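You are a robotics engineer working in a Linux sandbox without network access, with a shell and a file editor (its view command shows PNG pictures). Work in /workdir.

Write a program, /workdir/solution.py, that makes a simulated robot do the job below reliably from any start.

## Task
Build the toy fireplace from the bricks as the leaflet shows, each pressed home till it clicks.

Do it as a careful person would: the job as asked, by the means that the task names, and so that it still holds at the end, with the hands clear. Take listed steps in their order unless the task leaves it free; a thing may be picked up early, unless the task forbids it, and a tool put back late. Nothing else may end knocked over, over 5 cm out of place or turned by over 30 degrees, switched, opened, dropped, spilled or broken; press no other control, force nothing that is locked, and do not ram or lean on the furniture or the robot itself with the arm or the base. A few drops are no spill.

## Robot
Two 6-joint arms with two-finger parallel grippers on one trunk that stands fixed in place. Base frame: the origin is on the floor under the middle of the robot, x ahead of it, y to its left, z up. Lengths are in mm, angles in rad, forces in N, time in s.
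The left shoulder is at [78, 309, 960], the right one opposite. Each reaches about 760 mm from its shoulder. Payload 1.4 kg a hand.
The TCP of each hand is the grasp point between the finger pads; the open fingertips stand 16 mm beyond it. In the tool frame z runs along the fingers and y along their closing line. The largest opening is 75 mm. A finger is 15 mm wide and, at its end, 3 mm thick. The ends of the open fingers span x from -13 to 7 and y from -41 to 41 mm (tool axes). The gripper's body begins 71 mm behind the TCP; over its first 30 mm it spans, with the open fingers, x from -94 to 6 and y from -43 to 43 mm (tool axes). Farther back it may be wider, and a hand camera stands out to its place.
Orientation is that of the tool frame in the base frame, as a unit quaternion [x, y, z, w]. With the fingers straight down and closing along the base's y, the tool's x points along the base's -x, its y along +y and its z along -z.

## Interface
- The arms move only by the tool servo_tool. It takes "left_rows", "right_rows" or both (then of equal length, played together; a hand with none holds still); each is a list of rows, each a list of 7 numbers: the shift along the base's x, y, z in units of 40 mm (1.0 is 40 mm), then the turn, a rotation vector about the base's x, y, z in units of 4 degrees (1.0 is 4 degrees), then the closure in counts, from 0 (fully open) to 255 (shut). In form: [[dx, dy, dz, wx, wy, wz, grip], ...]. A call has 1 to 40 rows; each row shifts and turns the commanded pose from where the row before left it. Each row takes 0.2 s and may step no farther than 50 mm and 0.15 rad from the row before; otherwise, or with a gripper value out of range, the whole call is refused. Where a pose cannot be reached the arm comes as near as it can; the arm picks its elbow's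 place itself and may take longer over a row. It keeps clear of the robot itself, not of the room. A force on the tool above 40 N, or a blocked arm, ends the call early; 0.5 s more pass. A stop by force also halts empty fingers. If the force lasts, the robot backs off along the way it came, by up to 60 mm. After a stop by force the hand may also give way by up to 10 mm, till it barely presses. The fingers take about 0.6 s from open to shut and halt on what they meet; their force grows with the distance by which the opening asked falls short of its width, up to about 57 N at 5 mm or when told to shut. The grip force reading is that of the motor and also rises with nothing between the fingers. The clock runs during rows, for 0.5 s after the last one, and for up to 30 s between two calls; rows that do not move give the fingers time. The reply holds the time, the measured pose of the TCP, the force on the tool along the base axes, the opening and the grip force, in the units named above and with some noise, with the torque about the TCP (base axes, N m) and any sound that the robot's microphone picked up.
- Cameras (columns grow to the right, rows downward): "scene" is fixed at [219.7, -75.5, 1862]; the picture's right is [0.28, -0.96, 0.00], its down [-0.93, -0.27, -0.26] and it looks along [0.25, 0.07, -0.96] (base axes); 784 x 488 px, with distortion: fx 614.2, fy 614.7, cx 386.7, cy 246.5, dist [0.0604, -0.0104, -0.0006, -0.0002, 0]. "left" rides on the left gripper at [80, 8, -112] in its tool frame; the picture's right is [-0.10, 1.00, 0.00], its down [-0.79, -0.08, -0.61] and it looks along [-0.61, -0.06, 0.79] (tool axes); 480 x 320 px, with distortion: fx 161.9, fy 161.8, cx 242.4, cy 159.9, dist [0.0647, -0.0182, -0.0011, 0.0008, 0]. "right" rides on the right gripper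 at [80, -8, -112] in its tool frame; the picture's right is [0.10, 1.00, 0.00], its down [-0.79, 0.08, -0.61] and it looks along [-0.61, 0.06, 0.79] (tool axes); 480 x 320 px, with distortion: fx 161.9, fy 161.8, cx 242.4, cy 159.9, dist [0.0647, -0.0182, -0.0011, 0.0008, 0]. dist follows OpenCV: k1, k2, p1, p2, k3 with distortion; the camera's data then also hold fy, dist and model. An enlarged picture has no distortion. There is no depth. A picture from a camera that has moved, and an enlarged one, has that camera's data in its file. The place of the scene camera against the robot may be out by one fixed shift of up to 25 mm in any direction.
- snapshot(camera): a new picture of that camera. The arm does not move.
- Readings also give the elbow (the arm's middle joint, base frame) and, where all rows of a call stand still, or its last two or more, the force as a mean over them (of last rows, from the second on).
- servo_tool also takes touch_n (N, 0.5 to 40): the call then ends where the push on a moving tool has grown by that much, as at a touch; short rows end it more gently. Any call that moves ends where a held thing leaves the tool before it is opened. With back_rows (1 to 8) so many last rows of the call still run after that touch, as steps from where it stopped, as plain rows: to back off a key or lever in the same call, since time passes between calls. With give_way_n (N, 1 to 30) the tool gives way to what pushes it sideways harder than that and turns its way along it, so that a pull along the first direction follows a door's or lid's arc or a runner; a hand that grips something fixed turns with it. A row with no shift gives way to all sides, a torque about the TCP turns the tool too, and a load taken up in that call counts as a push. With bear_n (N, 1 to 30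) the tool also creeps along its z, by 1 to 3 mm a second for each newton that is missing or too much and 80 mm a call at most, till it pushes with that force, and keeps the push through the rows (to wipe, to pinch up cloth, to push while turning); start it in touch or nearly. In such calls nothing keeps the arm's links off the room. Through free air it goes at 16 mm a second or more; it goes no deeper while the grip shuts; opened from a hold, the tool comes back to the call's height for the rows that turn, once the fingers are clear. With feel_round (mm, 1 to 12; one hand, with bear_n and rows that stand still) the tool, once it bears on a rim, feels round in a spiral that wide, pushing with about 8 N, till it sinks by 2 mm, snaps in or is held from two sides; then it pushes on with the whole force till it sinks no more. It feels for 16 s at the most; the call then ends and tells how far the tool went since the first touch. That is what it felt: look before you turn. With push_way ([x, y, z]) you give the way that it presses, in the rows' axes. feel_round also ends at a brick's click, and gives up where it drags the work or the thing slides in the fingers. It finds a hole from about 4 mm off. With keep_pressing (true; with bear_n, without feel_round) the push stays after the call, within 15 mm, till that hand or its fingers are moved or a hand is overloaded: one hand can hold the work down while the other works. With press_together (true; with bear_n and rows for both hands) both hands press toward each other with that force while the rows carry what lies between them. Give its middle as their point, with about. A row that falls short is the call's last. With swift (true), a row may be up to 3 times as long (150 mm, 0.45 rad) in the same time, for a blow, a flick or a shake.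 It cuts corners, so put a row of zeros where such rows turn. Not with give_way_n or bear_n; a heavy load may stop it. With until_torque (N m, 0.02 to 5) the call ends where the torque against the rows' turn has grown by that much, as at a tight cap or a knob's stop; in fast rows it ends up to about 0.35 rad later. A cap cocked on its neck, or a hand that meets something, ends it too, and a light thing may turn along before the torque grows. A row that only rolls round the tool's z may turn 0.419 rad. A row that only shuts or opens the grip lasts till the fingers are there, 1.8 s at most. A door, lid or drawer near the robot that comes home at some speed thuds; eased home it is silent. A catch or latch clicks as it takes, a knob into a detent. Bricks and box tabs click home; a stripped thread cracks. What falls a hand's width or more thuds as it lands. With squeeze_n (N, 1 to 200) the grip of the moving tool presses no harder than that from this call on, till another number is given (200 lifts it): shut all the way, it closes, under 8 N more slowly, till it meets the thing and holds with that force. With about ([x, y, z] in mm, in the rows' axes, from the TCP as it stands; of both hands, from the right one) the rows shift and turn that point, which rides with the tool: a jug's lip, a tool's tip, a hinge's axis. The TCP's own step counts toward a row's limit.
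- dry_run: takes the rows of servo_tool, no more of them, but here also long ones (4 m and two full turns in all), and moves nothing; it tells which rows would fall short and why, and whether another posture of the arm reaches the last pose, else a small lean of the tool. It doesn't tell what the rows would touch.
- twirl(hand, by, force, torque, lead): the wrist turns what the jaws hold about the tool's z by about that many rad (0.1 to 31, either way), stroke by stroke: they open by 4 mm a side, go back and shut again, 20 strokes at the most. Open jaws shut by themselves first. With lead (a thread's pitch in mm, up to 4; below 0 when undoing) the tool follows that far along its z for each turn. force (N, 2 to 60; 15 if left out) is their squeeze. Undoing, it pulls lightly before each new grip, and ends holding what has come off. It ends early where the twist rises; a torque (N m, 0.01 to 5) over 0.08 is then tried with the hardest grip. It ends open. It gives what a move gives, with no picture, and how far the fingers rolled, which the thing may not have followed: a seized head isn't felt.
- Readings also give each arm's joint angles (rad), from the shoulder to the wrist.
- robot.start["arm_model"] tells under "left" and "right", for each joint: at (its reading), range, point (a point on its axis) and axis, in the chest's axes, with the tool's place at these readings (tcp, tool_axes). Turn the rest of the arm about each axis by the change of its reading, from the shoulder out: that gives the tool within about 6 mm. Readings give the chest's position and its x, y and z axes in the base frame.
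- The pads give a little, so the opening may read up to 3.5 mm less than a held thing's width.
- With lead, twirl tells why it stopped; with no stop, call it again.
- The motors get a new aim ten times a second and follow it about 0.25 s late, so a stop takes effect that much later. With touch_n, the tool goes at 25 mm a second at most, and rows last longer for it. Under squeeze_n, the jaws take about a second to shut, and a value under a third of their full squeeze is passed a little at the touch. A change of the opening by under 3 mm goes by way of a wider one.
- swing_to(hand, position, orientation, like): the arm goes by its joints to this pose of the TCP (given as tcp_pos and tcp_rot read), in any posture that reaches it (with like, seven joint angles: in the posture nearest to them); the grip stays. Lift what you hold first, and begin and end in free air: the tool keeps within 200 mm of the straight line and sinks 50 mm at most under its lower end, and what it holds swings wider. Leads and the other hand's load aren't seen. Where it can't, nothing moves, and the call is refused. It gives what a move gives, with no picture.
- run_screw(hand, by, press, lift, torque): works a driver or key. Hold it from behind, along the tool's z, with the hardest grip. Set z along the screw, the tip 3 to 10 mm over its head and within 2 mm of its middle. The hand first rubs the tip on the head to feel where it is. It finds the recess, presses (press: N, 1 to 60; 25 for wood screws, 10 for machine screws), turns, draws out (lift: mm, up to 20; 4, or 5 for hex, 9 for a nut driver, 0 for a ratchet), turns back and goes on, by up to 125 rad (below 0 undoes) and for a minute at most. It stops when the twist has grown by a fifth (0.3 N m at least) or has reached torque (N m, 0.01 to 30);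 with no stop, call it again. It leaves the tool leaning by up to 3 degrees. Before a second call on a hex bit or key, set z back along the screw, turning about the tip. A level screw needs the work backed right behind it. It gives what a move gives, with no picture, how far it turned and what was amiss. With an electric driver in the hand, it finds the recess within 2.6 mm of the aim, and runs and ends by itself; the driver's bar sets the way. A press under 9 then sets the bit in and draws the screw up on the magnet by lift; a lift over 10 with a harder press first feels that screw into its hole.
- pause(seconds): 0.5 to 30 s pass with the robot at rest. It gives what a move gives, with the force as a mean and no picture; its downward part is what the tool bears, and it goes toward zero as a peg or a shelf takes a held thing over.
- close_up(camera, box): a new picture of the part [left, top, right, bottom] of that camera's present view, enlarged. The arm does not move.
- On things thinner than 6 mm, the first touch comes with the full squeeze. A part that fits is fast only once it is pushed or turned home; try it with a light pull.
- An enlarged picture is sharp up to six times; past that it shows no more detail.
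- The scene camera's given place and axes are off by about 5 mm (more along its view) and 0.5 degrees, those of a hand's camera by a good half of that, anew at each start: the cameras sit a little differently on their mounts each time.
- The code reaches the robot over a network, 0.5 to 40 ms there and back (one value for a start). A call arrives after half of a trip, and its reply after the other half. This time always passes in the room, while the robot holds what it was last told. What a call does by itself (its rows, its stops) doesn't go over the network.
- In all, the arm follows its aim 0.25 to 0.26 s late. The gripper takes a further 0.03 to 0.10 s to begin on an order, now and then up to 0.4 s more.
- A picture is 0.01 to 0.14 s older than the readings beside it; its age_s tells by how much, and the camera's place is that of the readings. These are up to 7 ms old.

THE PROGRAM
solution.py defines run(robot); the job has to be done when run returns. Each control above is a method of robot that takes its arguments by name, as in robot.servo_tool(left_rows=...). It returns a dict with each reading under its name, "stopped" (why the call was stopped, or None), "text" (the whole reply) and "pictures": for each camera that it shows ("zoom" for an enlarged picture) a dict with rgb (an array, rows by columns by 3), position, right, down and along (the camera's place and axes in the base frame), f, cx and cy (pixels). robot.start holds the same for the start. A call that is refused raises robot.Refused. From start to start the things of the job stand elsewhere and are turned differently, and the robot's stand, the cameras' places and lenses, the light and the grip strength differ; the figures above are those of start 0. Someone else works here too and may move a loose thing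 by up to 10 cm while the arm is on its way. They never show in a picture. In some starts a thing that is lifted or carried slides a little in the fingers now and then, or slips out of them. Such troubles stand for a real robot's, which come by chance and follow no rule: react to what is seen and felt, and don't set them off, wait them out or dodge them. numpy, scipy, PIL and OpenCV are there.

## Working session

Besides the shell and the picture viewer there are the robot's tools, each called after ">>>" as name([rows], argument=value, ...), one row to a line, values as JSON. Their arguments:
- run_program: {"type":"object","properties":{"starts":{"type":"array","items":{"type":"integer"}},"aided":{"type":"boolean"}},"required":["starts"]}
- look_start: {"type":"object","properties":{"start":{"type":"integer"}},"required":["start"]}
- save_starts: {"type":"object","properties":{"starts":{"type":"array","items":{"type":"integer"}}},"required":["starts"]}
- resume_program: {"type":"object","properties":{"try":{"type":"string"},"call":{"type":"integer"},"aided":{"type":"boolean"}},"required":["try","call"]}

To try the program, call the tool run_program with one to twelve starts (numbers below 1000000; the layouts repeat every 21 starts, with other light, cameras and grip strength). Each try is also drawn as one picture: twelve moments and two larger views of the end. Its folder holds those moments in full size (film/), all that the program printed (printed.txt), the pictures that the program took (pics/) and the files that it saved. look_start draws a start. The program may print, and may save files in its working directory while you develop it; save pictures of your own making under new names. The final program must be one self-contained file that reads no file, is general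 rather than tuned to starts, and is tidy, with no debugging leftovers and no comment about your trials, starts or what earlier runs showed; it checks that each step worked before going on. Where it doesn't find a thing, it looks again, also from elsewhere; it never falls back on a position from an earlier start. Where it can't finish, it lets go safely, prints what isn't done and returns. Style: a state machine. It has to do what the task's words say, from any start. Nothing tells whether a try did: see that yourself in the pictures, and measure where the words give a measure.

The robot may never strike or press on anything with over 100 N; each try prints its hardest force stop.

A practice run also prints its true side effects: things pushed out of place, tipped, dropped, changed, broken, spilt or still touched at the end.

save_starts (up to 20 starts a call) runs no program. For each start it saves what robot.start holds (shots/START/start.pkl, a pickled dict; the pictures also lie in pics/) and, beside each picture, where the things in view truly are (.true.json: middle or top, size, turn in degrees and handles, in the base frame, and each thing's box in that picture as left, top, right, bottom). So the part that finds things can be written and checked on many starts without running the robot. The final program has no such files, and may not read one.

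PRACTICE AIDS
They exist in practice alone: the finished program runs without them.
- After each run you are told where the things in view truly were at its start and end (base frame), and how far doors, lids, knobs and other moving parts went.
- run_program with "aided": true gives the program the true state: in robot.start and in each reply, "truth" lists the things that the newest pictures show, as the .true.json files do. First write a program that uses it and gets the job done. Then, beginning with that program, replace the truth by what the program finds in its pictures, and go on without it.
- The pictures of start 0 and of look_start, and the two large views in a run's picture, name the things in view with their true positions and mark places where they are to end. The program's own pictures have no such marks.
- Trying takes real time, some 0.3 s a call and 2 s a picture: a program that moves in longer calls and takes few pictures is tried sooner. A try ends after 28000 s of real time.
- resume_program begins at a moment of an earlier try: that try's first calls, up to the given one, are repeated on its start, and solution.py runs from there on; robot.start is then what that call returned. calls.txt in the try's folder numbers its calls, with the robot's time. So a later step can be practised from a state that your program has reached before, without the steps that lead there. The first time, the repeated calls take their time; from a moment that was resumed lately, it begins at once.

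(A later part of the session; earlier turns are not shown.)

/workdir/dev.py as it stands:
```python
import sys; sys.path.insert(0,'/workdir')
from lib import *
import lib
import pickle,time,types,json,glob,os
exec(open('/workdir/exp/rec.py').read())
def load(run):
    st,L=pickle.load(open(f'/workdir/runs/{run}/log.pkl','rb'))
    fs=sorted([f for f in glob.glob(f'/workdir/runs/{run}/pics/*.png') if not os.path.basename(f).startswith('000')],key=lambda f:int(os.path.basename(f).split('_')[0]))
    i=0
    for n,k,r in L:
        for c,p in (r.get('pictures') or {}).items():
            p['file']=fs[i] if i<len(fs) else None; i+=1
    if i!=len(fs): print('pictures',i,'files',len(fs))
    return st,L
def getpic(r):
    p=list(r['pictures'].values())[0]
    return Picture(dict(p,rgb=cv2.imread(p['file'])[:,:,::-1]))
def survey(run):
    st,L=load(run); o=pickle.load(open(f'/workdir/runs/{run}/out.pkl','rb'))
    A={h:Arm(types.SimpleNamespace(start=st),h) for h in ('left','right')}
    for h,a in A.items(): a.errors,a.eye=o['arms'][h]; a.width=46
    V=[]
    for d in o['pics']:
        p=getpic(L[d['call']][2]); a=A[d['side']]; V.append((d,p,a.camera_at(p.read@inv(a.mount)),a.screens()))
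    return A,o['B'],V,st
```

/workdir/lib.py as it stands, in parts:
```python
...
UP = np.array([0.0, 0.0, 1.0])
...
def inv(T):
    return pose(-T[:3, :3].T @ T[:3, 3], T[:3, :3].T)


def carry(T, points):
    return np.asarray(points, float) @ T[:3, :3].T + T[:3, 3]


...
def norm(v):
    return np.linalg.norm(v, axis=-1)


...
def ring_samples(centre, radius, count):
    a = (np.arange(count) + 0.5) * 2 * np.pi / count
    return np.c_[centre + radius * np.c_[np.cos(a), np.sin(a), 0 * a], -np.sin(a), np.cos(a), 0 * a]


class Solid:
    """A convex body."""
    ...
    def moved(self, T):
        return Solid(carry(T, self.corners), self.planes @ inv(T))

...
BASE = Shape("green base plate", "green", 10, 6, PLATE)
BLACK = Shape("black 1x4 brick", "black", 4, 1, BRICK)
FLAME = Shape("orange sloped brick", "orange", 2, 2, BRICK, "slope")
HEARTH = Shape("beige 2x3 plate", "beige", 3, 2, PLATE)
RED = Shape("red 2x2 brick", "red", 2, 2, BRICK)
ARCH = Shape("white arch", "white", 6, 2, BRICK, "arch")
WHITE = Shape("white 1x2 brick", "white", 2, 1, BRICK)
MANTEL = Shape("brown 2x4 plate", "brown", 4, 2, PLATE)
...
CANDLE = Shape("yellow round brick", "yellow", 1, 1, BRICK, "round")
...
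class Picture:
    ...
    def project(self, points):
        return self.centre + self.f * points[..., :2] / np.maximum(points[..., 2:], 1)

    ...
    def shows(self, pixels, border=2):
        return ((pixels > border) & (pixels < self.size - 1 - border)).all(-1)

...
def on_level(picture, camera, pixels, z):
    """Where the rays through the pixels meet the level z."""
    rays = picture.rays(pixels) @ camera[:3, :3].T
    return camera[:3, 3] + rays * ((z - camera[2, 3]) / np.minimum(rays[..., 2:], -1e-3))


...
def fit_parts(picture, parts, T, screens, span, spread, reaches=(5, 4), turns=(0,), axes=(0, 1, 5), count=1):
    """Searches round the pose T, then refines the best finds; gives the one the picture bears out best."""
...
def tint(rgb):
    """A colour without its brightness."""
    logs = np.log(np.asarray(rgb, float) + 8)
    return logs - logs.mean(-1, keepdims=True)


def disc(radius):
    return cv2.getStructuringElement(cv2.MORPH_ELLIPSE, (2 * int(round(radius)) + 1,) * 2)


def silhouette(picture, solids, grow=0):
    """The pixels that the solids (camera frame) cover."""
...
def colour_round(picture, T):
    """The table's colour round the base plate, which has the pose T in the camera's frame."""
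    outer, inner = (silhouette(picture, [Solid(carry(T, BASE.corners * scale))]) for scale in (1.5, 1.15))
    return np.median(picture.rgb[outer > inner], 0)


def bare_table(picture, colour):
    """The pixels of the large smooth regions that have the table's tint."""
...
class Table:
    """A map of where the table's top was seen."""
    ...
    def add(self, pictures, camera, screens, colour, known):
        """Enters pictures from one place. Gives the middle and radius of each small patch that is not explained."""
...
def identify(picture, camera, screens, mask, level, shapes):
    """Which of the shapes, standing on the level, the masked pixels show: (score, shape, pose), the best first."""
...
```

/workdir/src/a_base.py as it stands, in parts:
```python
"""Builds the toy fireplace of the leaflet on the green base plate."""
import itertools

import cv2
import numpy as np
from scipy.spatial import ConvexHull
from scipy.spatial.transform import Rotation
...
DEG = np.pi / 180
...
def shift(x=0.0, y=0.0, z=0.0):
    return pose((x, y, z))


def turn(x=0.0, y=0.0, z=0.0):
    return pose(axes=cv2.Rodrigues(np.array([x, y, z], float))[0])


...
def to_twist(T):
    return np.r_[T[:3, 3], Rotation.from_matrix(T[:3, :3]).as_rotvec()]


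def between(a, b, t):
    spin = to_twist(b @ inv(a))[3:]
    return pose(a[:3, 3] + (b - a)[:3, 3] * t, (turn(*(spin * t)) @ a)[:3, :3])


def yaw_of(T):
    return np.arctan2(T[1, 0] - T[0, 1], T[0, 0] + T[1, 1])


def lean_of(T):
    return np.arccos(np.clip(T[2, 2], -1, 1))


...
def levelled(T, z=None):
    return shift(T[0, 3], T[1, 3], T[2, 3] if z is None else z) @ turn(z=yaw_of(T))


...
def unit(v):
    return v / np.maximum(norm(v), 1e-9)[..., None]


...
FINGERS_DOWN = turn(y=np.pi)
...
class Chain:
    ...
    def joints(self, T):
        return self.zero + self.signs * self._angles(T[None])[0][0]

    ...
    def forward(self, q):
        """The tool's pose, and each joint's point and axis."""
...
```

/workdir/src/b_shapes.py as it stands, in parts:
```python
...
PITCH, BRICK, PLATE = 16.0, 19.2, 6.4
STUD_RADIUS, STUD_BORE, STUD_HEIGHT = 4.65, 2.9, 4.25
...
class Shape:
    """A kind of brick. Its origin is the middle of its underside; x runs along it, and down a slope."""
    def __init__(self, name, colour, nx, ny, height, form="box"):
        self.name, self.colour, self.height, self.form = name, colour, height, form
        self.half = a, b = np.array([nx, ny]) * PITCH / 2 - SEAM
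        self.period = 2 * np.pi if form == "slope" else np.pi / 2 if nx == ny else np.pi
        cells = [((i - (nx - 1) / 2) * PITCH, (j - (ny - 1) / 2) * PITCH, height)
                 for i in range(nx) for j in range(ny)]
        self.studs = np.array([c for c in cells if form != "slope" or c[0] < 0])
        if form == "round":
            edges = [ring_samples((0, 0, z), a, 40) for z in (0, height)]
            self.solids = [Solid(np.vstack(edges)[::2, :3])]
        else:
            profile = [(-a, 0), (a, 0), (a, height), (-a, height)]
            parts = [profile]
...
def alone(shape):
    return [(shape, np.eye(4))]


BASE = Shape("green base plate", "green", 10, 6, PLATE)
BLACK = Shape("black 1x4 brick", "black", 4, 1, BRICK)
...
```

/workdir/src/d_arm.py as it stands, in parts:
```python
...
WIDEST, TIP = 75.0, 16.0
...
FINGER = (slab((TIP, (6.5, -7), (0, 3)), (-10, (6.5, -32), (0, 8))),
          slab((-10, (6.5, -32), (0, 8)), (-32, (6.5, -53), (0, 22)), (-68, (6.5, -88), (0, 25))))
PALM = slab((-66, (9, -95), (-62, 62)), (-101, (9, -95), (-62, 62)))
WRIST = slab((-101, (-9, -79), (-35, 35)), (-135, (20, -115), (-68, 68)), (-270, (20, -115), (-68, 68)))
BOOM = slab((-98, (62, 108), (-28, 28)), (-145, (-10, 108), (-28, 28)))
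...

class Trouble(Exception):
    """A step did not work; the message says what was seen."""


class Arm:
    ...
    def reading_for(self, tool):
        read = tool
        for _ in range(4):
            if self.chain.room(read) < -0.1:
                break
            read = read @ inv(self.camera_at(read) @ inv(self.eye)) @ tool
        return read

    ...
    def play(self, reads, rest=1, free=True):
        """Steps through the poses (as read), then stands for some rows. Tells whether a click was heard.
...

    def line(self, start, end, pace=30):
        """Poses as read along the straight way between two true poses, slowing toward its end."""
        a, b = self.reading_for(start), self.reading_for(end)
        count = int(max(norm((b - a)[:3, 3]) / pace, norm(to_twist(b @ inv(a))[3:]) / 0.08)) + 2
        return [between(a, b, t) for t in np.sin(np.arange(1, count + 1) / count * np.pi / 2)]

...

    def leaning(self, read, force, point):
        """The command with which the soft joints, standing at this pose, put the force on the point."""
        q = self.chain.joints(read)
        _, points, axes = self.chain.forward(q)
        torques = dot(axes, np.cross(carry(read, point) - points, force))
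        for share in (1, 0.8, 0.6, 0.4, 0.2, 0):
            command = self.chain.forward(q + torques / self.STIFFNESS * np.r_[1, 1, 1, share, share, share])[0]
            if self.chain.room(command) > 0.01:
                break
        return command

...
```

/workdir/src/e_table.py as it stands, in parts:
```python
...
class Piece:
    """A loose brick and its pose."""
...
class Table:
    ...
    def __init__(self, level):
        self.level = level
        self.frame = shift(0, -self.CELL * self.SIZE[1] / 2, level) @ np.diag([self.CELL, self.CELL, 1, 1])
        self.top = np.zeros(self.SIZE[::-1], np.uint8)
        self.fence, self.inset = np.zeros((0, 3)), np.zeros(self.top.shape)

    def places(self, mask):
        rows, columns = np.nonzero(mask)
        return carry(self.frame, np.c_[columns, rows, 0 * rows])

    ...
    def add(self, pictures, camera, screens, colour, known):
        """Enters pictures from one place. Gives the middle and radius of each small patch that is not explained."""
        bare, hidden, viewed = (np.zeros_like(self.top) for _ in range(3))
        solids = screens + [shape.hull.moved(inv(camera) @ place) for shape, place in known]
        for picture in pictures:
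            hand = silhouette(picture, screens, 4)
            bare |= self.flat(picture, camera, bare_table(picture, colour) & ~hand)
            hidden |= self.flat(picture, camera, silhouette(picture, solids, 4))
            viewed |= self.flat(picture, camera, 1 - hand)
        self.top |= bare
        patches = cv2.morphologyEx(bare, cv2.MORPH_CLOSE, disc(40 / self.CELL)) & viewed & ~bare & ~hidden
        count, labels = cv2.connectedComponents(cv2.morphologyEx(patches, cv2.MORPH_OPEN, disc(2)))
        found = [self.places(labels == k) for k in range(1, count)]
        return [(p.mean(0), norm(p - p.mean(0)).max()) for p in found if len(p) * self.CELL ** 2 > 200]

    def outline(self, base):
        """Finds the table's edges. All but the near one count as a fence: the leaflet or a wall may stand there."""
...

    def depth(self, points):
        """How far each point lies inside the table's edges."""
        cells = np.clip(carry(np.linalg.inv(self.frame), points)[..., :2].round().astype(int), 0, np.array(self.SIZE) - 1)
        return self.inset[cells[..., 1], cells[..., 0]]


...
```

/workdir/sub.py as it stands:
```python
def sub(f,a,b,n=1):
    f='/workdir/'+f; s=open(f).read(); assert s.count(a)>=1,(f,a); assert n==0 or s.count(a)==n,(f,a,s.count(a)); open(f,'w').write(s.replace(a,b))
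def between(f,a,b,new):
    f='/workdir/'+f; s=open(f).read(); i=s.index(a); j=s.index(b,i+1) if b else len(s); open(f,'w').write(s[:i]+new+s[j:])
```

View /workdir/tmp/a.png

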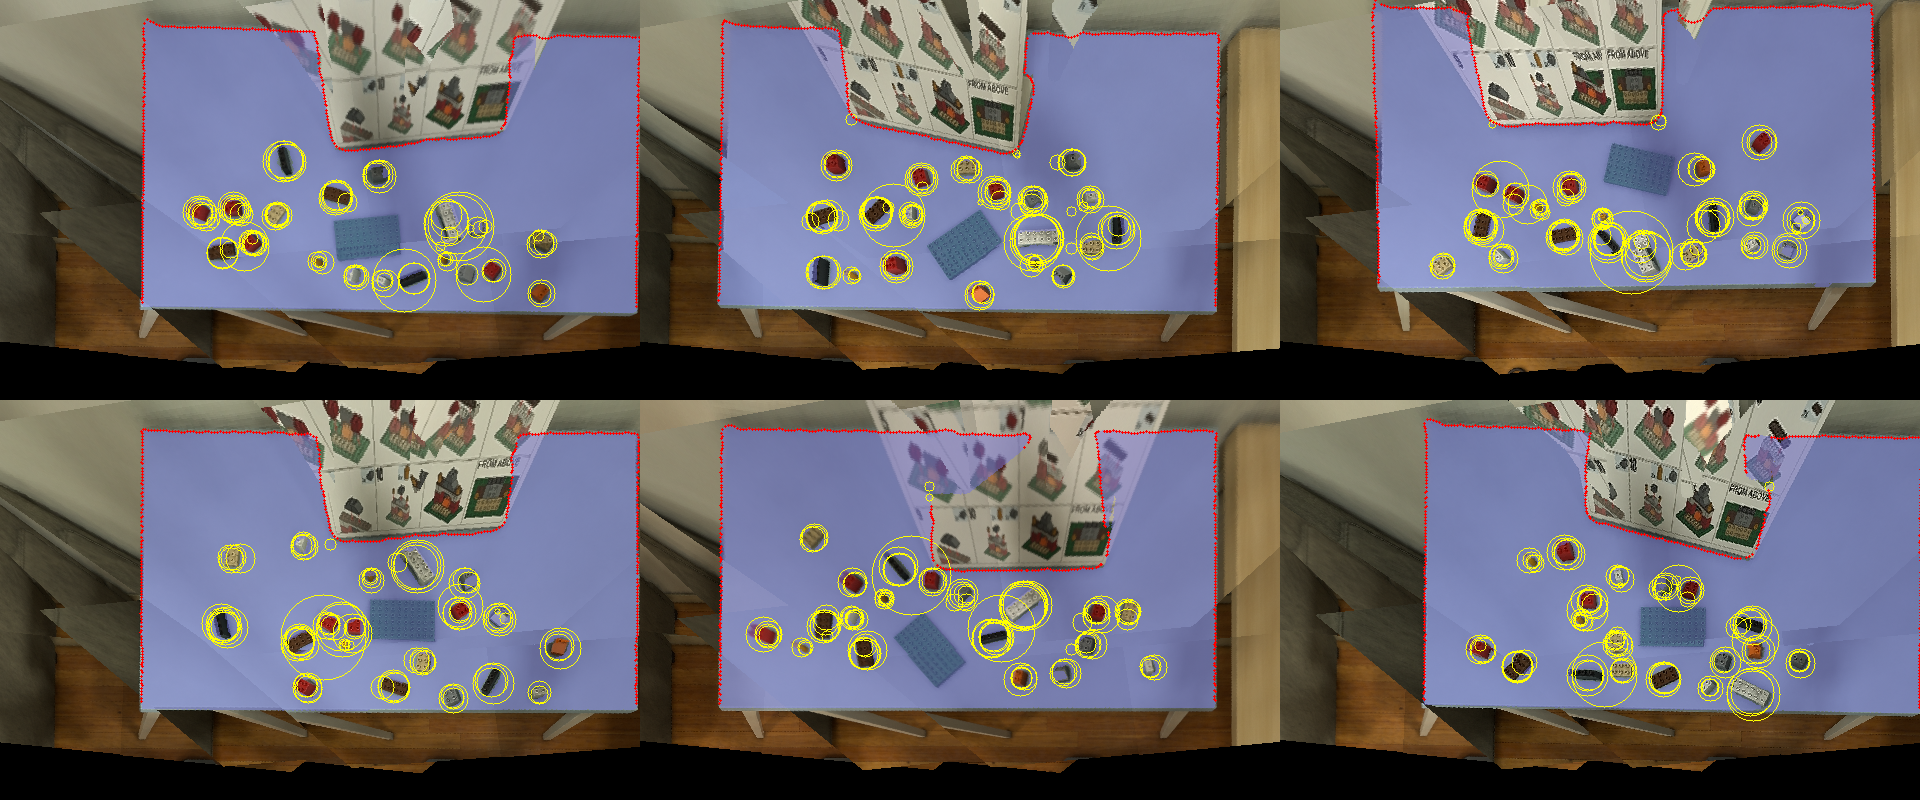

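```bash
cd /workdir && cat > tmp/sv2.py <<'EOF'
import sys; sys.path.insert(0,'/workdir')
from dev import *
ALL=[BLACK,FLAME,HEARTH,RED,ARCH,WHITE,MANTEL,CANDLE]
out=[]
for s in map(int,sys.argv[1:]):
    A,B,V,st=survey(f'012_start{s}')
    tb=Table(B[2,3]); col={}
    for d,p,cam,sc in V:
        if d['box']<2 and p.shows(p.project(carry(inv(cam),B[:3,3])),30): col[d['side']]=colour_round(p,inv(cam)@B)
    known=[(BASE,B)]
    for i in range(0,len(V),8):
        d,p,cam,sc=V[i]
        for c,r in tb.add([V[i][1],V[i+1][1]],cam,sc,col[d['side']],known):
            x=carry(inv(cam),c)
            if norm(c[:2]-cam[:2,3])>1.3*(cam[2,3]-c[2]): continue
            ps=[v[1] for v in V[i+2:i+8] if v[1].shows(v[1].project(x),r*v[1].f/x[2]*.9)]
            if not ps: continue
            p=ps[0]; bare=bare_table(p,col[d['side']])
            m=(1-bare)&~silhouette(p,sc+[sh.hull.moved(inv(cam)@pl) for sh,pl in known],3)
            m&=silhouette(p,[Solid(carry(inv(cam),np.vstack([ring_samples(c+UP*z,r+4,12)[:,:3] for z in (0,1)])))])
            m=cv2.morphologyEx(m,cv2.MORPH_OPEN,disc(3))
            if m.sum()<50: continue
            t=time.time(); f=identify(p,cam,sc,m,B[2,3],ALL); q,o,sh,P=f[0]
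            own=silhouette(p,[sh.hull.moved(inv(cam)@P)])
            rgb=np.median(p.rgb[cv2.erode(m,disc(3))>0],0); ring=np.median(p.rgb[(cv2.dilate(m,disc(15))&bare)>0],0)
            ok=q>.6 and o>.55
            if ok: known.append((sh,P))
            out.append((s,ok,sh.name,q,o,f[1][0],f[1][1],f[1][2].name,rgb,ring,col[d['side']],P[2,3]-B[2,3],time.time()-t,norm(P[:2,3]-[60,300*np.sign(P[1,3])])))
    print(s,len(known)-1)
pickle.dump(out,open('/workdir/tmp/id%s.pkl'%sys.argv[1],'wb'))
EOF
export OMP_NUM_THREADS=1 OPENBLAS_NUM_THREADS=1; (python3 tmp/sv2.py 3 13 16 & python3 tmp/sv2.py 12 19 2; wait); cat > tmp/t.py <<'EOF'
import sys; sys.path.insert(0,'/workdir')
from dev import *
o=pickle.load(open('tmp/id3.pkl','rb'))+pickle.load(open('tmp/id12.pkl','rb'))
G={}
for s,ok,n,q,ov,q2,o2,n2,rgb,ring,col,dz,t,dist in o:
    f=np.r_[tint(rgb)-tint(col),np.log((rgb.mean()+8)/(ring.mean()+8))]
    if not ok: print('NO',s,n,round(q,2),round(ov,2),rgb); continue
    if f[0]<.25 and n[:3] in('red','ora'): n='grey '+n
    if dist>640: print(s,n,round(dist))
    G.setdefault(n,[]).append(np.r_[q,ov,q-q2,dz,f,t])
for n,v in G.items():
    v=np.array(v); print(n,len(v),'\n  min',v.min(0),'\n  med',np.median(v,0),'\n  max',v.max(0))
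EOF
python3 tmp/t.py
```

```text
12 19
19 19
2 18
3 18
13 19
16 20
NO 3 white 1x2 brick 0.51 0.31 [73. 76. 75.]
NO 3 white 1x2 brick 0.21 0.24 [47. 51. 49.]
NO 3 red 2x2 brick 0.59 0.77 [57. 61. 57.]
3 black 1x4 brick 670
NO 3 yellow round brick 0.48 0.58 [86. 76. 53.]
NO 3 orange sloped brick 0.63 0.41 [76. 83. 81.]
NO 3 orange sloped brick 0.59 0.93 [86. 90. 87.]
NO 3 white 1x2 brick 0.23 0.28 [59. 64. 63.]
NO 13 white 1x2 brick 0.59 0.76 [57. 60. 56.]
NO 13 yellow round brick 0.34 0.52 [135.  132.5 116. ]
13 beige 2x3 plate 678
NO 13 yellow round brick 0.35 0.38 [78.5 83.  75.5]
NO 13 orange sloped brick 0.47 0.12 [65.  56.5 57. ]
NO 13 orange sloped brick 0.52 0.18 [70. 75. 70.]
NO 13 yellow round brick 0.32 0.31 [115.5 118.  106.5]
NO 13 yellow round brick 0.41 0.35 [72. 79. 73.]
16 red 2x2 brick 682
NO 16 yellow round brick 0.4 0.44 [139. 135. 118.]
NO 16 yellow round brick 0.45 0.66 [79. 82. 79.]
NO 16 yellow round brick 0.44 0.57 [89. 91. 87.]
NO 16 yellow round brick 0.29 0.22 [61.  67.  65.5]
NO 16 yellow round brick 0.29 0.29 [150. 149. 129.]
NO 16 white 1x2 brick 0.46 0.24 [69. 37. 34.]
NO 16 white 1x2 brick 0.43 0.4 [84. 95. 88.]
12 white 1x2 brick 721
NO 12 yellow round brick 0.62 0.32 [92. 97. 88.]
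12 beige 2x3 plate 648
NO 19 orange sloped brick 0.54 0.51 [51. 54. 51.]
NO 19 orange sloped brick 0.51 0.79 [80. 78. 71.]
NO 19 orange sloped brick 0.75 0.38 [140.  68.  22.]
NO 19 yellow round brick 0.26 0.44 [93. 97. 90.]
19 beige 2x3 plate 694
NO 19 yellow round brick 0.25 0.47 [106.5  81.   22.5]
2 white 1x2 brick 642
2 red 2x2 brick 689
2 yellow round brick 645
NO 2 white arch 0.33 0.59 [106.  58.  27.]
NO 2 white 1x2 brick 0.84 0.52 [121.  48.  41.]
white arch 4 
  min [ 0.7   0.84  0.06 -2.42  0.09 -0.02 -0.1   0.07  1.79] 
  med [ 0.77  0.89  0.1  -0.94  0.1  -0.01 -0.09  0.16  2.33] 
  max [ 0.86  0.93  0.12  1.36  0.11 -0.   -0.08  0.28  3.12]
brown 2x4 plate 12 
  min [ 0.75  0.87  0.01 -3.53  0.41 -0.04 -0.43 -1.07  1.29] 
  med [ 0.87  0.92  0.05 -1.33  0.44 -0.03 -0.41 -0.99  1.76] 
  max [ 0.91  0.95  0.23  0.35  0.46 -0.01 -0.37 -0.95  3.05]
black 1x4 brick 12 
  min [ 0.64  0.8   0.1  -3.41  0.02 -0.02 -0.1  -1.47  1.18] 
  med [ 0.86  0.92  0.19 -2.3   0.06 -0.01 -0.05 -1.24  1.76] 
  max [ 0.89  0.93  0.43 -0.37  0.1   0.01 -0.02 -1.12  2.47]
beige 2x3 plate 12 
  min [ 0.74  0.64  0.01 -2.21  0.11 -0.01 -0.32 -0.21  1.31] 
  med [ 0.84  0.91  0.21 -0.62  0.26  0.04 -0.3  -0.1   1.43] 
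  max [ 0.92  0.93  0.23  7.32  0.28  0.05 -0.09  0.2   2.56]
red 2x2 brick 25 
  min [ 0.71  0.68 -0.1  -4.12  0.28 -0.41 -0.55 -0.81  1.22] 
  med [ 0.85  0.92  0.14 -2.3   0.87 -0.38 -0.49 -0.67  1.66] 
  max [ 0.93  0.96  0.17 -0.3   0.94  0.04 -0.32 -0.09  2.83]
white 1x2 brick 16 
  min [ 0.61  0.59  0.02 -1.89  0.03 -0.02 -0.79 -0.58  1.36] 
  med [ 0.77  0.83  0.18 -0.69  0.08 -0.01 -0.08 -0.02  1.74] 
  max [ 0.89  0.88  0.21  0.44  0.71  0.08 -0.02  0.17  2.52]
grey red 2x2 brick 7 
  min [ 0.63  0.64  0.04 -2.19  0.03 -0.02 -0.09 -0.48  1.3 ] 
  med [ 0.75  0.88  0.13 -1.13  0.05 -0.02 -0.03 -0.42  1.76] 
  max [ 0.84  0.92  0.16 -0.54  0.11 -0.01 -0.02  0.04  2.2 ]
orange sloped brick 5 
  min [ 0.71  0.82 -0.   -1.82  0.54 -0.11 -0.99 -0.36  1.26] 
  med [ 0.73  0.9   0.2  -0.96  0.76 -0.01 -0.75 -0.21  1.58] 
  max [ 0.78  0.94  0.21  0.26  0.89  0.1  -0.43 -0.08  1.79]
yellow round brick 12 
  min [ 0.61  0.79  0.14 -1.87  0.57  0.19 -1.01 -0.7   1.23] 
  med [ 0.78  0.86  0.38 -1.26  0.63  0.23 -0.85 -0.48  1.6 ] 
  max [ 0.86  0.9   0.5  -0.81  0.72  0.28 -0.76 -0.22  2.24]
grey orange sloped brick 8 
  min [ 0.67  0.58  0.08 -1.51  0.03 -0.03 -0.06 -0.57  1.37] 
  med [ 0.69  0.81  0.18 -0.67  0.07 -0.02 -0.05 -0.22  1.56] 
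  max [ 0.76  0.89  0.24  0.46  0.08 -0.01 -0.01  0.11  2.44]
```

```bash
cd /workdir && python3 - <<'EOF'
from sub import *
between('src/b_shapes.py','BASE = Shape(',None,'''# A colour is a tint (red, green, blue) and a brightness, as logarithms against those of the table.
GREY, IVORY = (0.06, -0.02, -0.04, -0.3), (0.09, -0.01, -0.08, 0.08)
BASE = Shape("green base plate", (-0.3, 0.6, -0.3, -0.8), 10, 6, PLATE)
BLACK = Shape("black 1x4 brick", (0.06, -0.01, -0.05, -1.25), 4, 1, BRICK)
FLAME = Shape("orange sloped brick", (0.78, -0.02, -0.76, -0.2), 2, 2, BRICK, "slope")
HEARTH = Shape("beige 2x3 plate", (0.26, 0.04, -0.3, -0.1), 3, 2, PLATE)
RED = Shape("red 2x2 brick", (0.87, -0.38, -0.49, -0.67), 2, 2, BRICK)
ARCH = Shape("white arch", IVORY, 6, 2, BRICK, "arch")
WHITE = Shape("white 1x2 brick", IVORY, 2, 1, BRICK)
MANTEL = Shape("brown 2x4 plate", (0.44, -0.03, -0.41, -1.0), 4, 2, PLATE)
HOOD = Shape("grey sloped brick", GREY, 2, 2, BRICK, "slope")
CHIMNEY = Shape("grey 2x2 brick", GREY, 2, 2, BRICK)
CANDLE = Shape("yellow round brick", (0.63, 0.23, -0.86, -0.48), 1, 1, BRICK, "round")


class Goal:
    """A brick's place on the base plate, by the column and the row (from the back) of its middle."""

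    def __init__(self, shape, column, row, height=0.0, yaw=0):
        self.shape = shape
        self.place = shift((column - 4.5) * PITCH, (2.5 - row) * PITCH, PLATE + height) @ turn(z=yaw * DEG)


SHELF = 3 * BRICK + PLATE
LEAFLET = (
    (Goal(BLACK, 4.5, 0),),
    (Goal(BLACK, 4.5, 0, BRICK),),
    (Goal(FLAME, 4.5, 1.5, yaw=-90),),
    (Goal(HEARTH, 3, 3.5), Goal(HEARTH, 6, 3.5)),
    (Goal(RED, 1.5, 1.5), Goal(RED, 7.5, 1.5)),
    (Goal(RED, 1.5, 1.5, BRICK), Goal(RED, 7.5, 1.5, BRICK)),
    (Goal(ARCH, 4.5, 1.5, 2 * BRICK), Goal(WHITE, 1, 1.5, 2 * BRICK, 90), Goal(WHITE, 8, 1.5, 2 * BRICK, 90)),
    (Goal(MANTEL, 2.5, 1.5, 3 * BRICK), Goal(MANTEL, 6.5, 1.5, 3 * BRICK)),
    (Goal(HOOD, 3.5, 1.5, SHELF, 180), Goal(HOOD, 5.5, 1.5, SHELF)),
    (Goal(CHIMNEY, 4.5, 1.5, SHELF + BRICK), Goal(CANDLE, 1, 2, SHELF), Goal(CANDLE, 8, 2, SHELF)),
)
GOALS = [goal for step in LEAFLET for goal in step]
KINDS = list(dict.fromkeys(goal.shape for goal in GOALS))


def parts_of(built):
    return alone(BASE) + [(goal.shape, goal.place) for goal in built]


def skin_of(parts):
    return np.vstack([np.zeros((0, 3))] + [carry(place, shape.skin) for shape, place in parts])
''')
sub('src/b_shapes.py','''        self.period = 2 * np.pi if form == "slope" else np.pi / 2 if nx == ny else np.pi
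''','''        count = {"slope": 1, "round": 24}.get(form, 4 if nx == ny else 2)
        self.period = 2 * np.pi / count
        self.twins = np.array([turn(z=k * self.period) for k in range(count)])
''')
sub('src/b_shapes.py','name, colour, height, form\n','name, np.array(colour), height, form\n')
sub('src/a_base.py','import itertools\n','import enum\nimport functools\nimport itertools\n')
sub('src/e_table.py','''Gives the middle and radius of each small patch that is not explained."""''','''Gives the middle and radius of each small patch that is not explained."""''')
sub('src/e_table.py','''        self.top |= bare
''','''        self.top, self.bare = self.top | bare, cv2.erode(bare, disc(2))
''')
sub('src/e_table.py','''        self.top = np.zeros(self.SIZE[::-1], np.uint8)
''','''        self.top = self.bare = np.zeros(self.SIZE[::-1], np.uint8)
''')
between('src/e_table.py','    def depth(self',None,'''    def cells(self, points):
        cells = carry(np.linalg.inv(self.frame), points)[..., :2].round().astype(int)
        cells = np.clip(cells, 0, np.array(self.SIZE) - 1)
        return cells[..., 1], cells[..., 0]


def kinds_coloured(rgb, colour, brightness):
    """The kinds of brick that may look like this beside a table of that colour and brightness."""
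    seen = np.r_[tint(rgb) - tint(colour), np.log((np.mean(rgb) + 8) / (brightness + 8))]
    return [kind for kind in KINDS if norm((seen - kind.colour) * (1, 1, 1, 0.3)) < 0.19 + 0.25 * norm(kind.colour[:3])]


def identify(picture, camera, screens, colour, place):
    """The brick that stands on the table near the place; None if the picture shows none for sure."""
    bare = bare_table(picture, colour)
    things = cv2.morphologyEx(1 - (bare | silhouette(picture, screens, 3)), cv2.MORPH_OPEN, disc(4))
    if not things.any():
        return None
    labels, cells = cv2.connectedComponents(things)[1], np.argwhere(things)
    nearest = cells[norm(cells[:, ::-1] - picture.project(carry(inv(camera), place))).argmin()]
    mask = (labels == labels[tuple(nearest)]).astype(np.uint8)
    mask &= silhouette(picture, [Solid(carry(inv(camera) @ shift(*place), CANDLE.corners * (8, 8, 0.1)))])
    inner, ring = cv2.erode(mask, disc(3)) > 0, (cv2.dilate(mask, disc(15)) & bare) > 0
    if not inner.any() or not ring.any():
        return None
    best, found = 1.25, None
    for shape in kinds_coloured(np.median(picture.rgb[inner], 0), colour, picture.rgb[ring].mean()):
        middle = on_level(picture, camera, np.argwhere(inner)[:, ::-1], place[2] + shape.middle[2]).mean(0)
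        fit = fit_parts(picture, alone(shape), inv(camera) @ shift(*middle[:2], place[2]), screens, 9,
                        (4, 4, 3, 0.01, 0.01, 0.1), turns=np.arange(0, shape.period, 2.2 / shape.radius), count=4)
        own = silhouette(picture, [shape.hull.moved(fit.T)], 2)
        overlap = (own & mask).sum() / (own | mask).sum()
        if fit.quality > 0.55 and overlap > 0.6 and fit.quality + overlap > best:
            best, found = fit.quality + overlap, Piece(shape, levelled(camera @ fit.T))
    return found
''')
between('src/d_arm.py','    def line(self','    def leaning','''    def follow(self, way, pace=40, **options):
        """Goes along a way of true poses, gathering speed at its start and easing in at its end."""
        way = [self.tool] + list(way)
        legs = [max(norm((b - a)[:3, 3]) / pace, norm(to_twist(b @ inv(a))[3:]) / 0.13, 1e-6)
                for a, b in zip(way, way[1:])]
        marks, steps = np.r_[0, np.cumsum(legs)], np.zeros(1)
        while steps.sum() < marks[-1]:
            rows = np.arange(len(steps) + 1.0)
            steps = np.minimum(np.minimum(0.4 + 0.35 * rows, 0.1 + 0.25 * rows[::-1]), 1)
        along = np.interp(np.cumsum(steps) / steps.sum() * marks[-1], marks, np.arange(len(way)))
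        poses = [between(way[int(t)], way[int(t) + 1], t % 1) for t in np.minimum(along, len(legs) - 1e-9)]
        return self.play([self.reading_for(tool) for tool in poses], **options)

    def raised(self, tool, height):
        """The pose lifted to the height, and drawn in toward the shoulder as far as the arm needs."""
        inward = np.r_[unit(self.chain.foot - tool[:2, 3]), 0]
        rise = max(0, height - tool[2, 3])
        tries = np.array([shift(*inward * pull + UP * rise * share) @ tool
                          for share in (1, 0.75, 0.5, 0.25) for pull in np.linspace(0, 1.5 * rise * share, 25)])
        return next(iter(tries[self.room(tries) > min(0.05, self.room(tool))]), tool)

    def swing(self, end, height):
        """A way up to the height, round by an even turn of all joints, and down to the end."""
        a, b = self.raised(self.tool, height), self.raised(end, height)
        qa, qb = self.chain.joints(a), self.chain.joints(b)
        count = int(max(norm((b - a)[:3, 3]) / 20, np.abs(qb - qa).max() / 0.12)) + 2
        over = [self.chain.forward(qa + (qb - qa) * t)[0] for t in np.linspace(0, 1, count)[1:-1]]
        return [a] + [self.raised(tool, min(a[2, 3], b[2, 3])) for tool in over] + [b, end]

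''')
sub('src/d_arm.py','''class Trouble(''','''def clearance(tool, openings, points, level):
    """How far the hand, at these openings, keeps from the points and its body from the table."""
    near = carry(inv(tool), points)
    near[:, 1] = np.abs(near[:, 1])
    near = near[(near[:, 2] < TIP + 20) & (near[:, 1] < 90) & (np.abs(near[:, 0]) < np.minimum(70 - near[:, 2], 140))]
    gaps = [carry(tool, solid.corners)[:, 2].min() - level - 4 for solid in (PALM, WRIST, BOOM)]
    gaps += [solid.gap(near[near[:, 2] < -40]).min(initial=25) - 5 for solid in (PALM, WRIST, BOOM)]
    gaps += [part.gap(near - (0, width / 2, 0)).min(initial=20) for width in openings for part in FINGER]
    return min(gaps)


class Trouble(''')
EOF
cat > src/f_plan.py <<'EOF'

# ---------------------------------------------------------------- planning

LEAD_IN = 3.2
HOVER = 32.0
NEVER = 1e6


class Grasp:
    """The hand's pose on a brick. It is tilted about the closing line, toward the camera's side if positive."""

    def __init__(self, spin, tilt, place, width, cost=0.0):
        self.spin, self.tilt, self.width = spin, tilt, width
        self.cost = cost + (tilt / 30) ** 2
        self.tool = (shift(*place) @ turn(z=spin * DEG) @ shift(z=7 * abs(np.sin(tilt * DEG)))
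                     @ turn(y=-tilt * DEG) @ FINGERS_DOWN @ shift(z=-TIP))


@functools.lru_cache(None)
def grasps_of(shape):
    """The ways to hold an upright brick by its sides, without those that its symmetry repeats."""
    found = []
    for spin in (0, 180) if shape.form == "slope" else range(0, round(shape.period / DEG), 90):
        width = 2 * shape.half[1 - spin // 90 % 2]
        heights = ((3.0, 0),) if shape.height == PLATE else ((7.5, 0), (12.8, 0.8))
        offsets = (-1.5,) if shape.form == "round" else (0, 3.5, -3.5) if shape is WHITE else (0, 6, -6)
        for tilt, offset, (height, cost) in itertools.product((0, 10, -10, 20, -20, 30, 40), offsets, heights):
            if width < 50:
                place = carry(turn(z=spin * DEG), (offset, 0, height))
                found.append(Grasp(spin, tilt, place, width, cost + abs(offset) / 20))
    return found


@functools.lru_cache(None)
def presses_of(shape):
    """The ways to stand the fingertips on a brick's studs."""
    found = []
    for spin, tilt in itertools.product(range(0, 360, 15 if shape.form == "round" else 90), (0, 10, -10, 20, 30)):
        rows = len(np.unique(shape.studs[:, 1 - spin // 90 % 2]))
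        width = {1: 0, 3: 2 * PITCH - 3}.get(rows, PITCH - 3)
        found.append(Grasp(spin, tilt, shape.studs.mean(0) + UP * STUD_HEIGHT, width, 0.5 * (rows == 1)))
    return found


STUD_GRIPS = [Grasp(spin, tilt, (x, y, PLATE + 0.6), PITCH + 2 * STUD_RADIUS, np.hypot(x, y) / 60)
              for spin in range(0, 360, 90) for tilt in (0, 10, 20, 30, 40)
              for x in (-64, -32, 0, 32, 64) for y in (-32, 0, 32)]


@functools.lru_cache(None)
def blocked_sides(goal, built):
    """The directions in which a neighbour stands close by the goal (base plate's frame)."""
    points = skin_of(parts_of(built))
    sides = np.array([(1, 0, 0), (-1, 0, 0), (0, 1, 0), (0, -1, 0)], float)
    beside = lambda side: carry(inv(shift(*2 * side + 5 * UP) @ goal.place), points)
    return sides[[goal.shape.hull.gap(beside(side)).min() < -0.3 for side in sides]]


@functools.lru_cache(None)
def fittings(goal, built):
    """The holds with which the hand fits in at a goal: grasps, the brick's poses, openings to let go, and costs."""
    points, sides, found = skin_of(parts_of(built)), blocked_sides(goal, built), []
    squeezed = 5 * (np.abs(sides).sum(0).max() > 1)
    for grasp, twin in itertools.product(grasps_of(goal.shape), goal.shape.twins):
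        tool = shift(z=LEAD_IN * (goal.shape is HEARTH)) @ goal.place @ twin @ grasp.tool
        for spare, cost in ((9, 0), (5, 0.7)) if grasp.tilt <= 30 else ():
            gap = clearance(tool, (grasp.width, grasp.width + spare), points, 0)
            if gap > 1.4:
                cost += squeezed + grasp.cost + (grasp.tilt / 20) ** 2 + max(0, 3 - gap) / 2
                found.append((grasp, goal.place @ twin, grasp.width + spare, cost))
                break
    return sorted(found, key=lambda item: item[-1])


def strain(arm, tools, rise=HOVER):
    """The cost of reaching each pose from above, which grows toward the ends of the arm's reach."""
    room = np.minimum(arm.room(tools), arm.room(shift(z=rise) @ tools))
    usable = (room > 0.05) & (tools[..., 1, 3] * arm.outward > -150)
    return np.where(usable, np.clip(0.2 - room, 0, 1) * 5, NEVER)


def at_spots(spots, yaws):
    poses = np.tile(np.array([turn(z=yaw) for yaw in yaws]), (len(spots), 1, 1, 1))
    poses[..., :3, 3] = spots[:, None]
    return poses


class Move:
    """One arm takes a piece from its pose to a target; with a goal, that target is on the base plate."""

    def __init__(self, arm, piece, grasp, start, opening, target, release, goal=None):
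        self.arm, self.piece, self.grasp, self.start, self.opening = arm, piece, grasp, start, opening
        self.target, self.release, self.goal = target, release, goal
        self.held = None


class Site:
    """What is known of the table, the base plate and the bricks, and the moves that this allows."""

    def __init__(self, arms, base):
        self.arms, self.table, self.plate = arms, Table(base[2, 3]), Piece(BASE, base)
        self.built, self.loose, self.shunned = [], [], {}

    def things(self, but=None):
        fixed = [] if but is self.plate else [(shape, self.plate.place @ place) for shape, place in parts_of(self.built)]
        return fixed + [(piece.shape, piece.place) for piece in self.loose if piece is not but]

    def obstacles(self, but=None):
        return np.vstack([skin_of(self.things(but)), self.table.fence])

    def missing(self):
        """The kinds of which fewer loose bricks are known than are still needed."""
        needed = [goal.shape for goal in GOALS if goal not in self.built]
        return [kind for kind in KINDS if needed.count(kind) > sum(piece.shape is kind for piece in self.loose)]

    def outlook(self, bases):
        """For poses of the base plate, the cost of building the rest there, and the goal to go on with at the first."""
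        @functools.lru_cache(None)
        def cost(goal, built):
            best, tried = np.full(len(bases), NEVER), set()
            for grasp, place, _, own in fittings(goal, built):
                kind = grasp.tilt, round(yaw_of(place @ turn(z=grasp.spin * DEG)) / (45 * DEG))
                todo = best > own
                if kind not in tried and todo.any():
                    tried.add(kind)
                    reach = np.min([strain(arm, bases[todo] @ (place @ grasp.tool)) for arm in self.arms], 0)
                    best[todo] = np.minimum(best[todo], own + reach)
            return best

        total, first, built = 0, None, frozenset(self.built)
        for step in LEAFLET:
            orders = list(itertools.permutations([goal for goal in step if goal not in built]))
            if orders[0]:
                costs = np.array([sum(cost(goal, built.union(order[:k])) for k, goal in enumerate(order))
                                  for order in orders])
                total, first = total + costs.min(0), first or orders[costs[:, 0].argmin()][0]
            built = built.union(step)
        return total, first

    def picks(self, pieces, onward):
        """The ways to take up one of the pieces, cheapest first, given the onward cost for each arm and grasp."""
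        options = []
        for piece, ((arm, grasp), later) in itertools.product(pieces, onward.items()):
            starts = piece.place @ piece.shape.twins
            costs = strain(arm, starts @ grasp.tool) + grasp.cost + later + piece.failures
            options += [(cost, arm, piece, grasp, start) for cost, start in zip(costs, starts) if cost < NEVER]
        points = {piece: self.obstacles(piece) for piece in pieces}
        for cost, arm, piece, grasp, start in sorted(options, key=lambda option: option[0])[:400]:
            for spare, margin in ((18, 4), (10, 2)):
                opening = grasp.width + spare
                if clearance(start @ grasp.tool, (grasp.width, opening), points[piece], self.table.level) > margin:
                    yield cost, Move(arm, piece, grasp, start, opening, None, grasp.width + 12)
                    break

    def free_spots(self, piece, keep_out=None):
        """Places on the table with room for the piece, and a cost for how cramped each is."""
        spots = self.table.places((self.table.inset > piece.shape.radius + 14)
                                  & (np.indices(self.table.top.shape) % 8 == 0).all(0))
        spots = spots[np.min([norm(spots[:, :2] - arm.chain.foot) for arm in self.arms], 0) < 570]
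        points = self.obstacles(piece) if keep_out is None else np.vstack([self.obstacles(), keep_out])
        berth = cKDTree(points[:, :2]).query(spots[:, :2])[0] - piece.shape.radius
        return spots[berth > 14], np.clip(45 - berth[berth > 14], 0, None) / 30

    def reach_map(self, shape, spots):
        """For each arm and grasp, the cost of reaching the shape at each spot, twin and yaw; and those poses."""
        poses = at_spots(spots, np.arange(24) * 15 * DEG).reshape(len(spots), len(shape.twins), -1, 4, 4)
        plain = {}
        for arm, grasp in itertools.product(self.arms, grasps_of(shape)):
            if (arm, grasp.spin, grasp.tilt) not in plain:
                cost = strain(arm, poses @ grasp.tool)
                plain[arm, grasp.spin, grasp.tilt] = np.where(cost < 0.4, 2 * cost, NEVER)
        return {(arm, grasp): plain[arm, grasp.spin, grasp.tilt]
                for arm in self.arms for grasp in grasps_of(shape)}, poses

    def set_down(self, piece, onward=None, keep_out=None):
        """The cheapest move that puts the piece down where it can be taken on; its cost comes first."""
        spots, cramped = self.free_spots(piece, keep_out)
        if not len(spots):
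            return NEVER, None
        reach, poses = self.reach_map(piece.shape, spots)
        points = self.obstacles(piece)
        detour = (2.5 + cramped + norm(spots - piece.middle) / 500 + norm(spots - self.plate.middle) / 500)[:, None]

        def posed(hold, spot, yaw):
            place = poses[spot, reach[hold][spot, :, yaw].argmin(), yaw]
            openings = hold[1].width, hold[1].width + 18
            return place if clearance(place @ hold[1].tool, openings, points, self.table.level) > 7 else None

        for _ in range(2):
            takers = [hold for hold, cost in (onward or {}).items() if cost < NEVER]
            later = np.array([reach[hold].min(1) + hold[1].cost + onward[hold] for hold in takers] or [0 * detour])
            totals = {hold: cost.min(1) + later.min(0) + detour for hold, cost in reach.items()}
            onward = {hold: total.min() for hold, total in totals.items()}
            for cost, move in itertools.islice(self.picks([piece], onward), 8):
                total = totals[move.arm, move.grasp]
                for spot, yaw in zip(*np.unravel_index(np.argsort(total, axis=None)[:80], total.shape)):
                    if total[spot, yaw] >= NEVER:
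                        break
                    move.target = posed((move.arm, move.grasp), spot, yaw)
                    if move.target is not None and (
                            not takers or posed(takers[later[:, spot, yaw].argmin()], spot, yaw) is not None):
                        return cost, move
        return NEVER, None

    def fetch(self, goal):
        """The next move on the cheapest way of a loose brick to the goal; None if there is none."""
        pieces = [piece for piece in self.loose if piece.shape is goal.shape and lean_of(piece.place) < 0.5]
        ends, onward = {}, {}
        for (grasp, place, release, cost), arm in itertools.product(fittings(goal, frozenset(self.built)), self.arms):
            cost = cost + strain(arm, self.plate.place @ place @ grasp.tool)
            cost += self.shunned.get((goal, arm, grasp.spin, grasp.tilt), 0)
            if cost < onward.get((arm, grasp), NEVER):
                onward[arm, grasp], ends[arm, grasp] = cost, (place, release, goal)
        best = next(self.picks(pieces, onward), (NEVER, None))
        if best[1]:
            best[1].target, best[1].release, best[1].goal = ends[best[1].arm, best[1].grasp]
        if onward and best[0] > min(onward.values()) + 3.5:
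            best = min([best] + [self.set_down(piece, onward) for piece in pieces], key=lambda item: item[0])
        return best[1]

    def in_the_way(self, piece, target):
        """The outline that a piece sweeps on its slide to the target, and the loose bricks within it."""
        way = [between(piece.place, target, t) for t in np.linspace(0, 1, 9)]
        swept = Solid(np.vstack([carry(place, piece.shape.corners * (1, 1, 40) - 20 * UP) for place in way]))
        blockers = [other for other in self.loose
                    if other is not piece and swept.gap(carry(other.place, other.shape.skin)).min() < 7]
        return skin_of([(piece.shape, place) for place in way]), blockers

    def better_place(self):
        """The move that slides the base plate to where the rest is cheapest to build; its cost comes first."""
        base, grid = self.plate.place, np.arange(-200, 201, 20)
        spots = base[:3, 3] + np.array([(x, y, 0) for x in grid for y in grid])
        spots = spots[np.min([norm(spots[:, :2] - arm.chain.foot) for arm in self.arms], 0) < 540]
        yaws = np.arange(-45, 46, 15) * DEG
        targets = at_spots(spots, yaw_of(base) + yaws).reshape(-1, 4, 4)
        costs = (4 + norm(spots - base[:3, 3])[:, None] / 40 + np.abs(yaws) * 3).ravel()
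        corners = np.array([carry(target, BASE.corners) for target in targets])
        keep = self.table.inset[self.table.cells(corners)].min(1) > 18
        targets, costs = targets[keep], costs[keep]
        if not len(targets):
            return NEVER, None
        costs = costs + np.min([self.outlook(targets @ twin)[0] for twin in BASE.twins[:1 if self.built else 2]], 0)
        chosen = [k for k in np.argsort(costs)[:150] if costs[k] < NEVER]
        ranked = sorted((costs[k] + 2.5 * len(self.in_the_way(self.plate, targets[k])[1]), k) for k in chosen)
        points = np.vstack([self.obstacles(self.plate), skin_of(self.things()[1:len(self.built) + 1])])
        grips = [grasp for grasp in STUD_GRIPS if clearance(base @ grasp.tool, (30,), points, self.table.level) > 4]
        tools, own = np.array([grasp.tool for grasp in grips]), np.array([grasp.cost for grasp in grips])
        for cost, k in ranked if grips else ():
            reach = np.array([strain(arm, base @ tools) + strain(arm, targets[k] @ tools) + own for arm in self.arms])
            if reach.min() < NEVER:
                arm, grip = np.unravel_index(reach.argmin(), reach.shape)
                return cost, Move(self.arms[arm], self.plate, grips[grip], base, 29.5, targets[k], 29.5)
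        return NEVER, None

    def raking(self, piece):
        """Moves that draw a piece nearer under the closed fingertips, the best first."""
        options, points = [], self.obstacles(piece)
        top = carry(piece.place, piece.shape.hull.corners)
        top = np.r_[top[top[:, 2] > top[:, 2].max() - 2, :2].mean(0), top[:, 2].max()]
        for arm, tilt, roll, veer in itertools.product(self.arms, range(20, 61, 5), (90, -90), (0, 20, -20, 40, -40)):
            out = top[:2] - arm.chain.foot
            facing = shift(*top) @ turn(z=np.arctan2(out[1], out[0]))
            tool = facing @ shift(x=4) @ turn(y=-tilt * DEG) @ turn(z=roll * DEG) @ FINGERS_DOWN @ shift(z=-TIP)
            pull = shift(*(facing @ turn(z=veer * DEG))[:3, 0] * -np.clip(norm(out) - 590, 45, 130))
            cost = strain(arm, np.array([tool, pull @ tool]), 20).sum() + tilt / 15 + abs(veer) / 40
            if cost < NEVER and min(clearance(shift(z=4) @ T, (0,), points, self.table.level)
                                    for T in (tool, between(tool, pull @ tool, 0.5), pull @ tool)) > 3:
                grasp = Grasp(0, 0, (0, 0, 0), 0)
                grasp.tool = inv(piece.place) @ tool
                cost += 3 * len(self.in_the_way(piece, pull @ piece.place)[1])
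                options.append((cost, Move(arm, piece, grasp, piece.place, 0, pull @ piece.place, 0)))
        return [move for _, move in sorted(options, key=lambda option: option[0])]
EOF
sed -i 's/from scipy.spatial import ConvexHull/from scipy.spatial import ConvexHull, cKDTree/' src/a_base.py; ./build.sh
cat > tmp/sv3.py <<'EOF'
import sys; sys.path.insert(0,'/workdir')
from dev import *
for s in map(int,sys.argv[1:]):
    A,B,V,st=survey(f'012_start{s}'); t=time.time()
    site=Site(list(A.values()),B); tb=site.table; col={}; n=0
    for d,p,cam,sc in V:
        if d['box']<2 and p.shows(p.project(carry(inv(cam),B[:3,3])),30): col[d['side']]=colour_round(p,inv(cam)@B)
    for i in range(0,len(V),8):
        d,p,cam,sc=V[i]
        for c,r in tb.add([V[i][1],V[i+1][1]],cam,sc,col[d['side']],site.things()):
            x=carry(inv(cam),c)
            if norm(c[:2]-cam[:2,3])>1.4*(cam[2,3]-c[2]): continue
            ps=[v[1] for v in V[i+2:i+8] if v[1].shows(v[1].project(x),r*v[1].f/x[2]*.9)]
            if not ps: continue
            n+=1; pc=identify(ps[0],cam,sc+[sh.hull.moved(inv(cam)@pl) for sh,pl in site.things()[1:]],col[d['side']],c)
            if pc: site.loose.append(pc)
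    tb.outline(B)
    print(s,n,len(site.loose),[k.name for k in site.missing()],time.time()-t)
    pickle.dump((tb.top,[(KINDS.index(p.shape),p.place) for p in site.loose]),open(f'/workdir/tmp/site{s}.pkl','wb'))
EOF
export OMP_NUM_THREADS=1 OPENBLAS_NUM_THREADS=1; (python3 tmp/sv3.py 3 13 16 & python3 tmp/sv3.py 12 19 2; wait)
```

```text
12 23 19 [] 15.772581100463867
19 23 18 ['grey sloped brick'] 15.847347259521484
2 19 18 ['white arch', 'grey sloped brick'] 9.101706743240356
3 23 19 [] 16.36143708229065
13 26 19 ['grey sloped brick'] 17.602215051651
16 33 20 ['white arch'] 21.541369676589966
```

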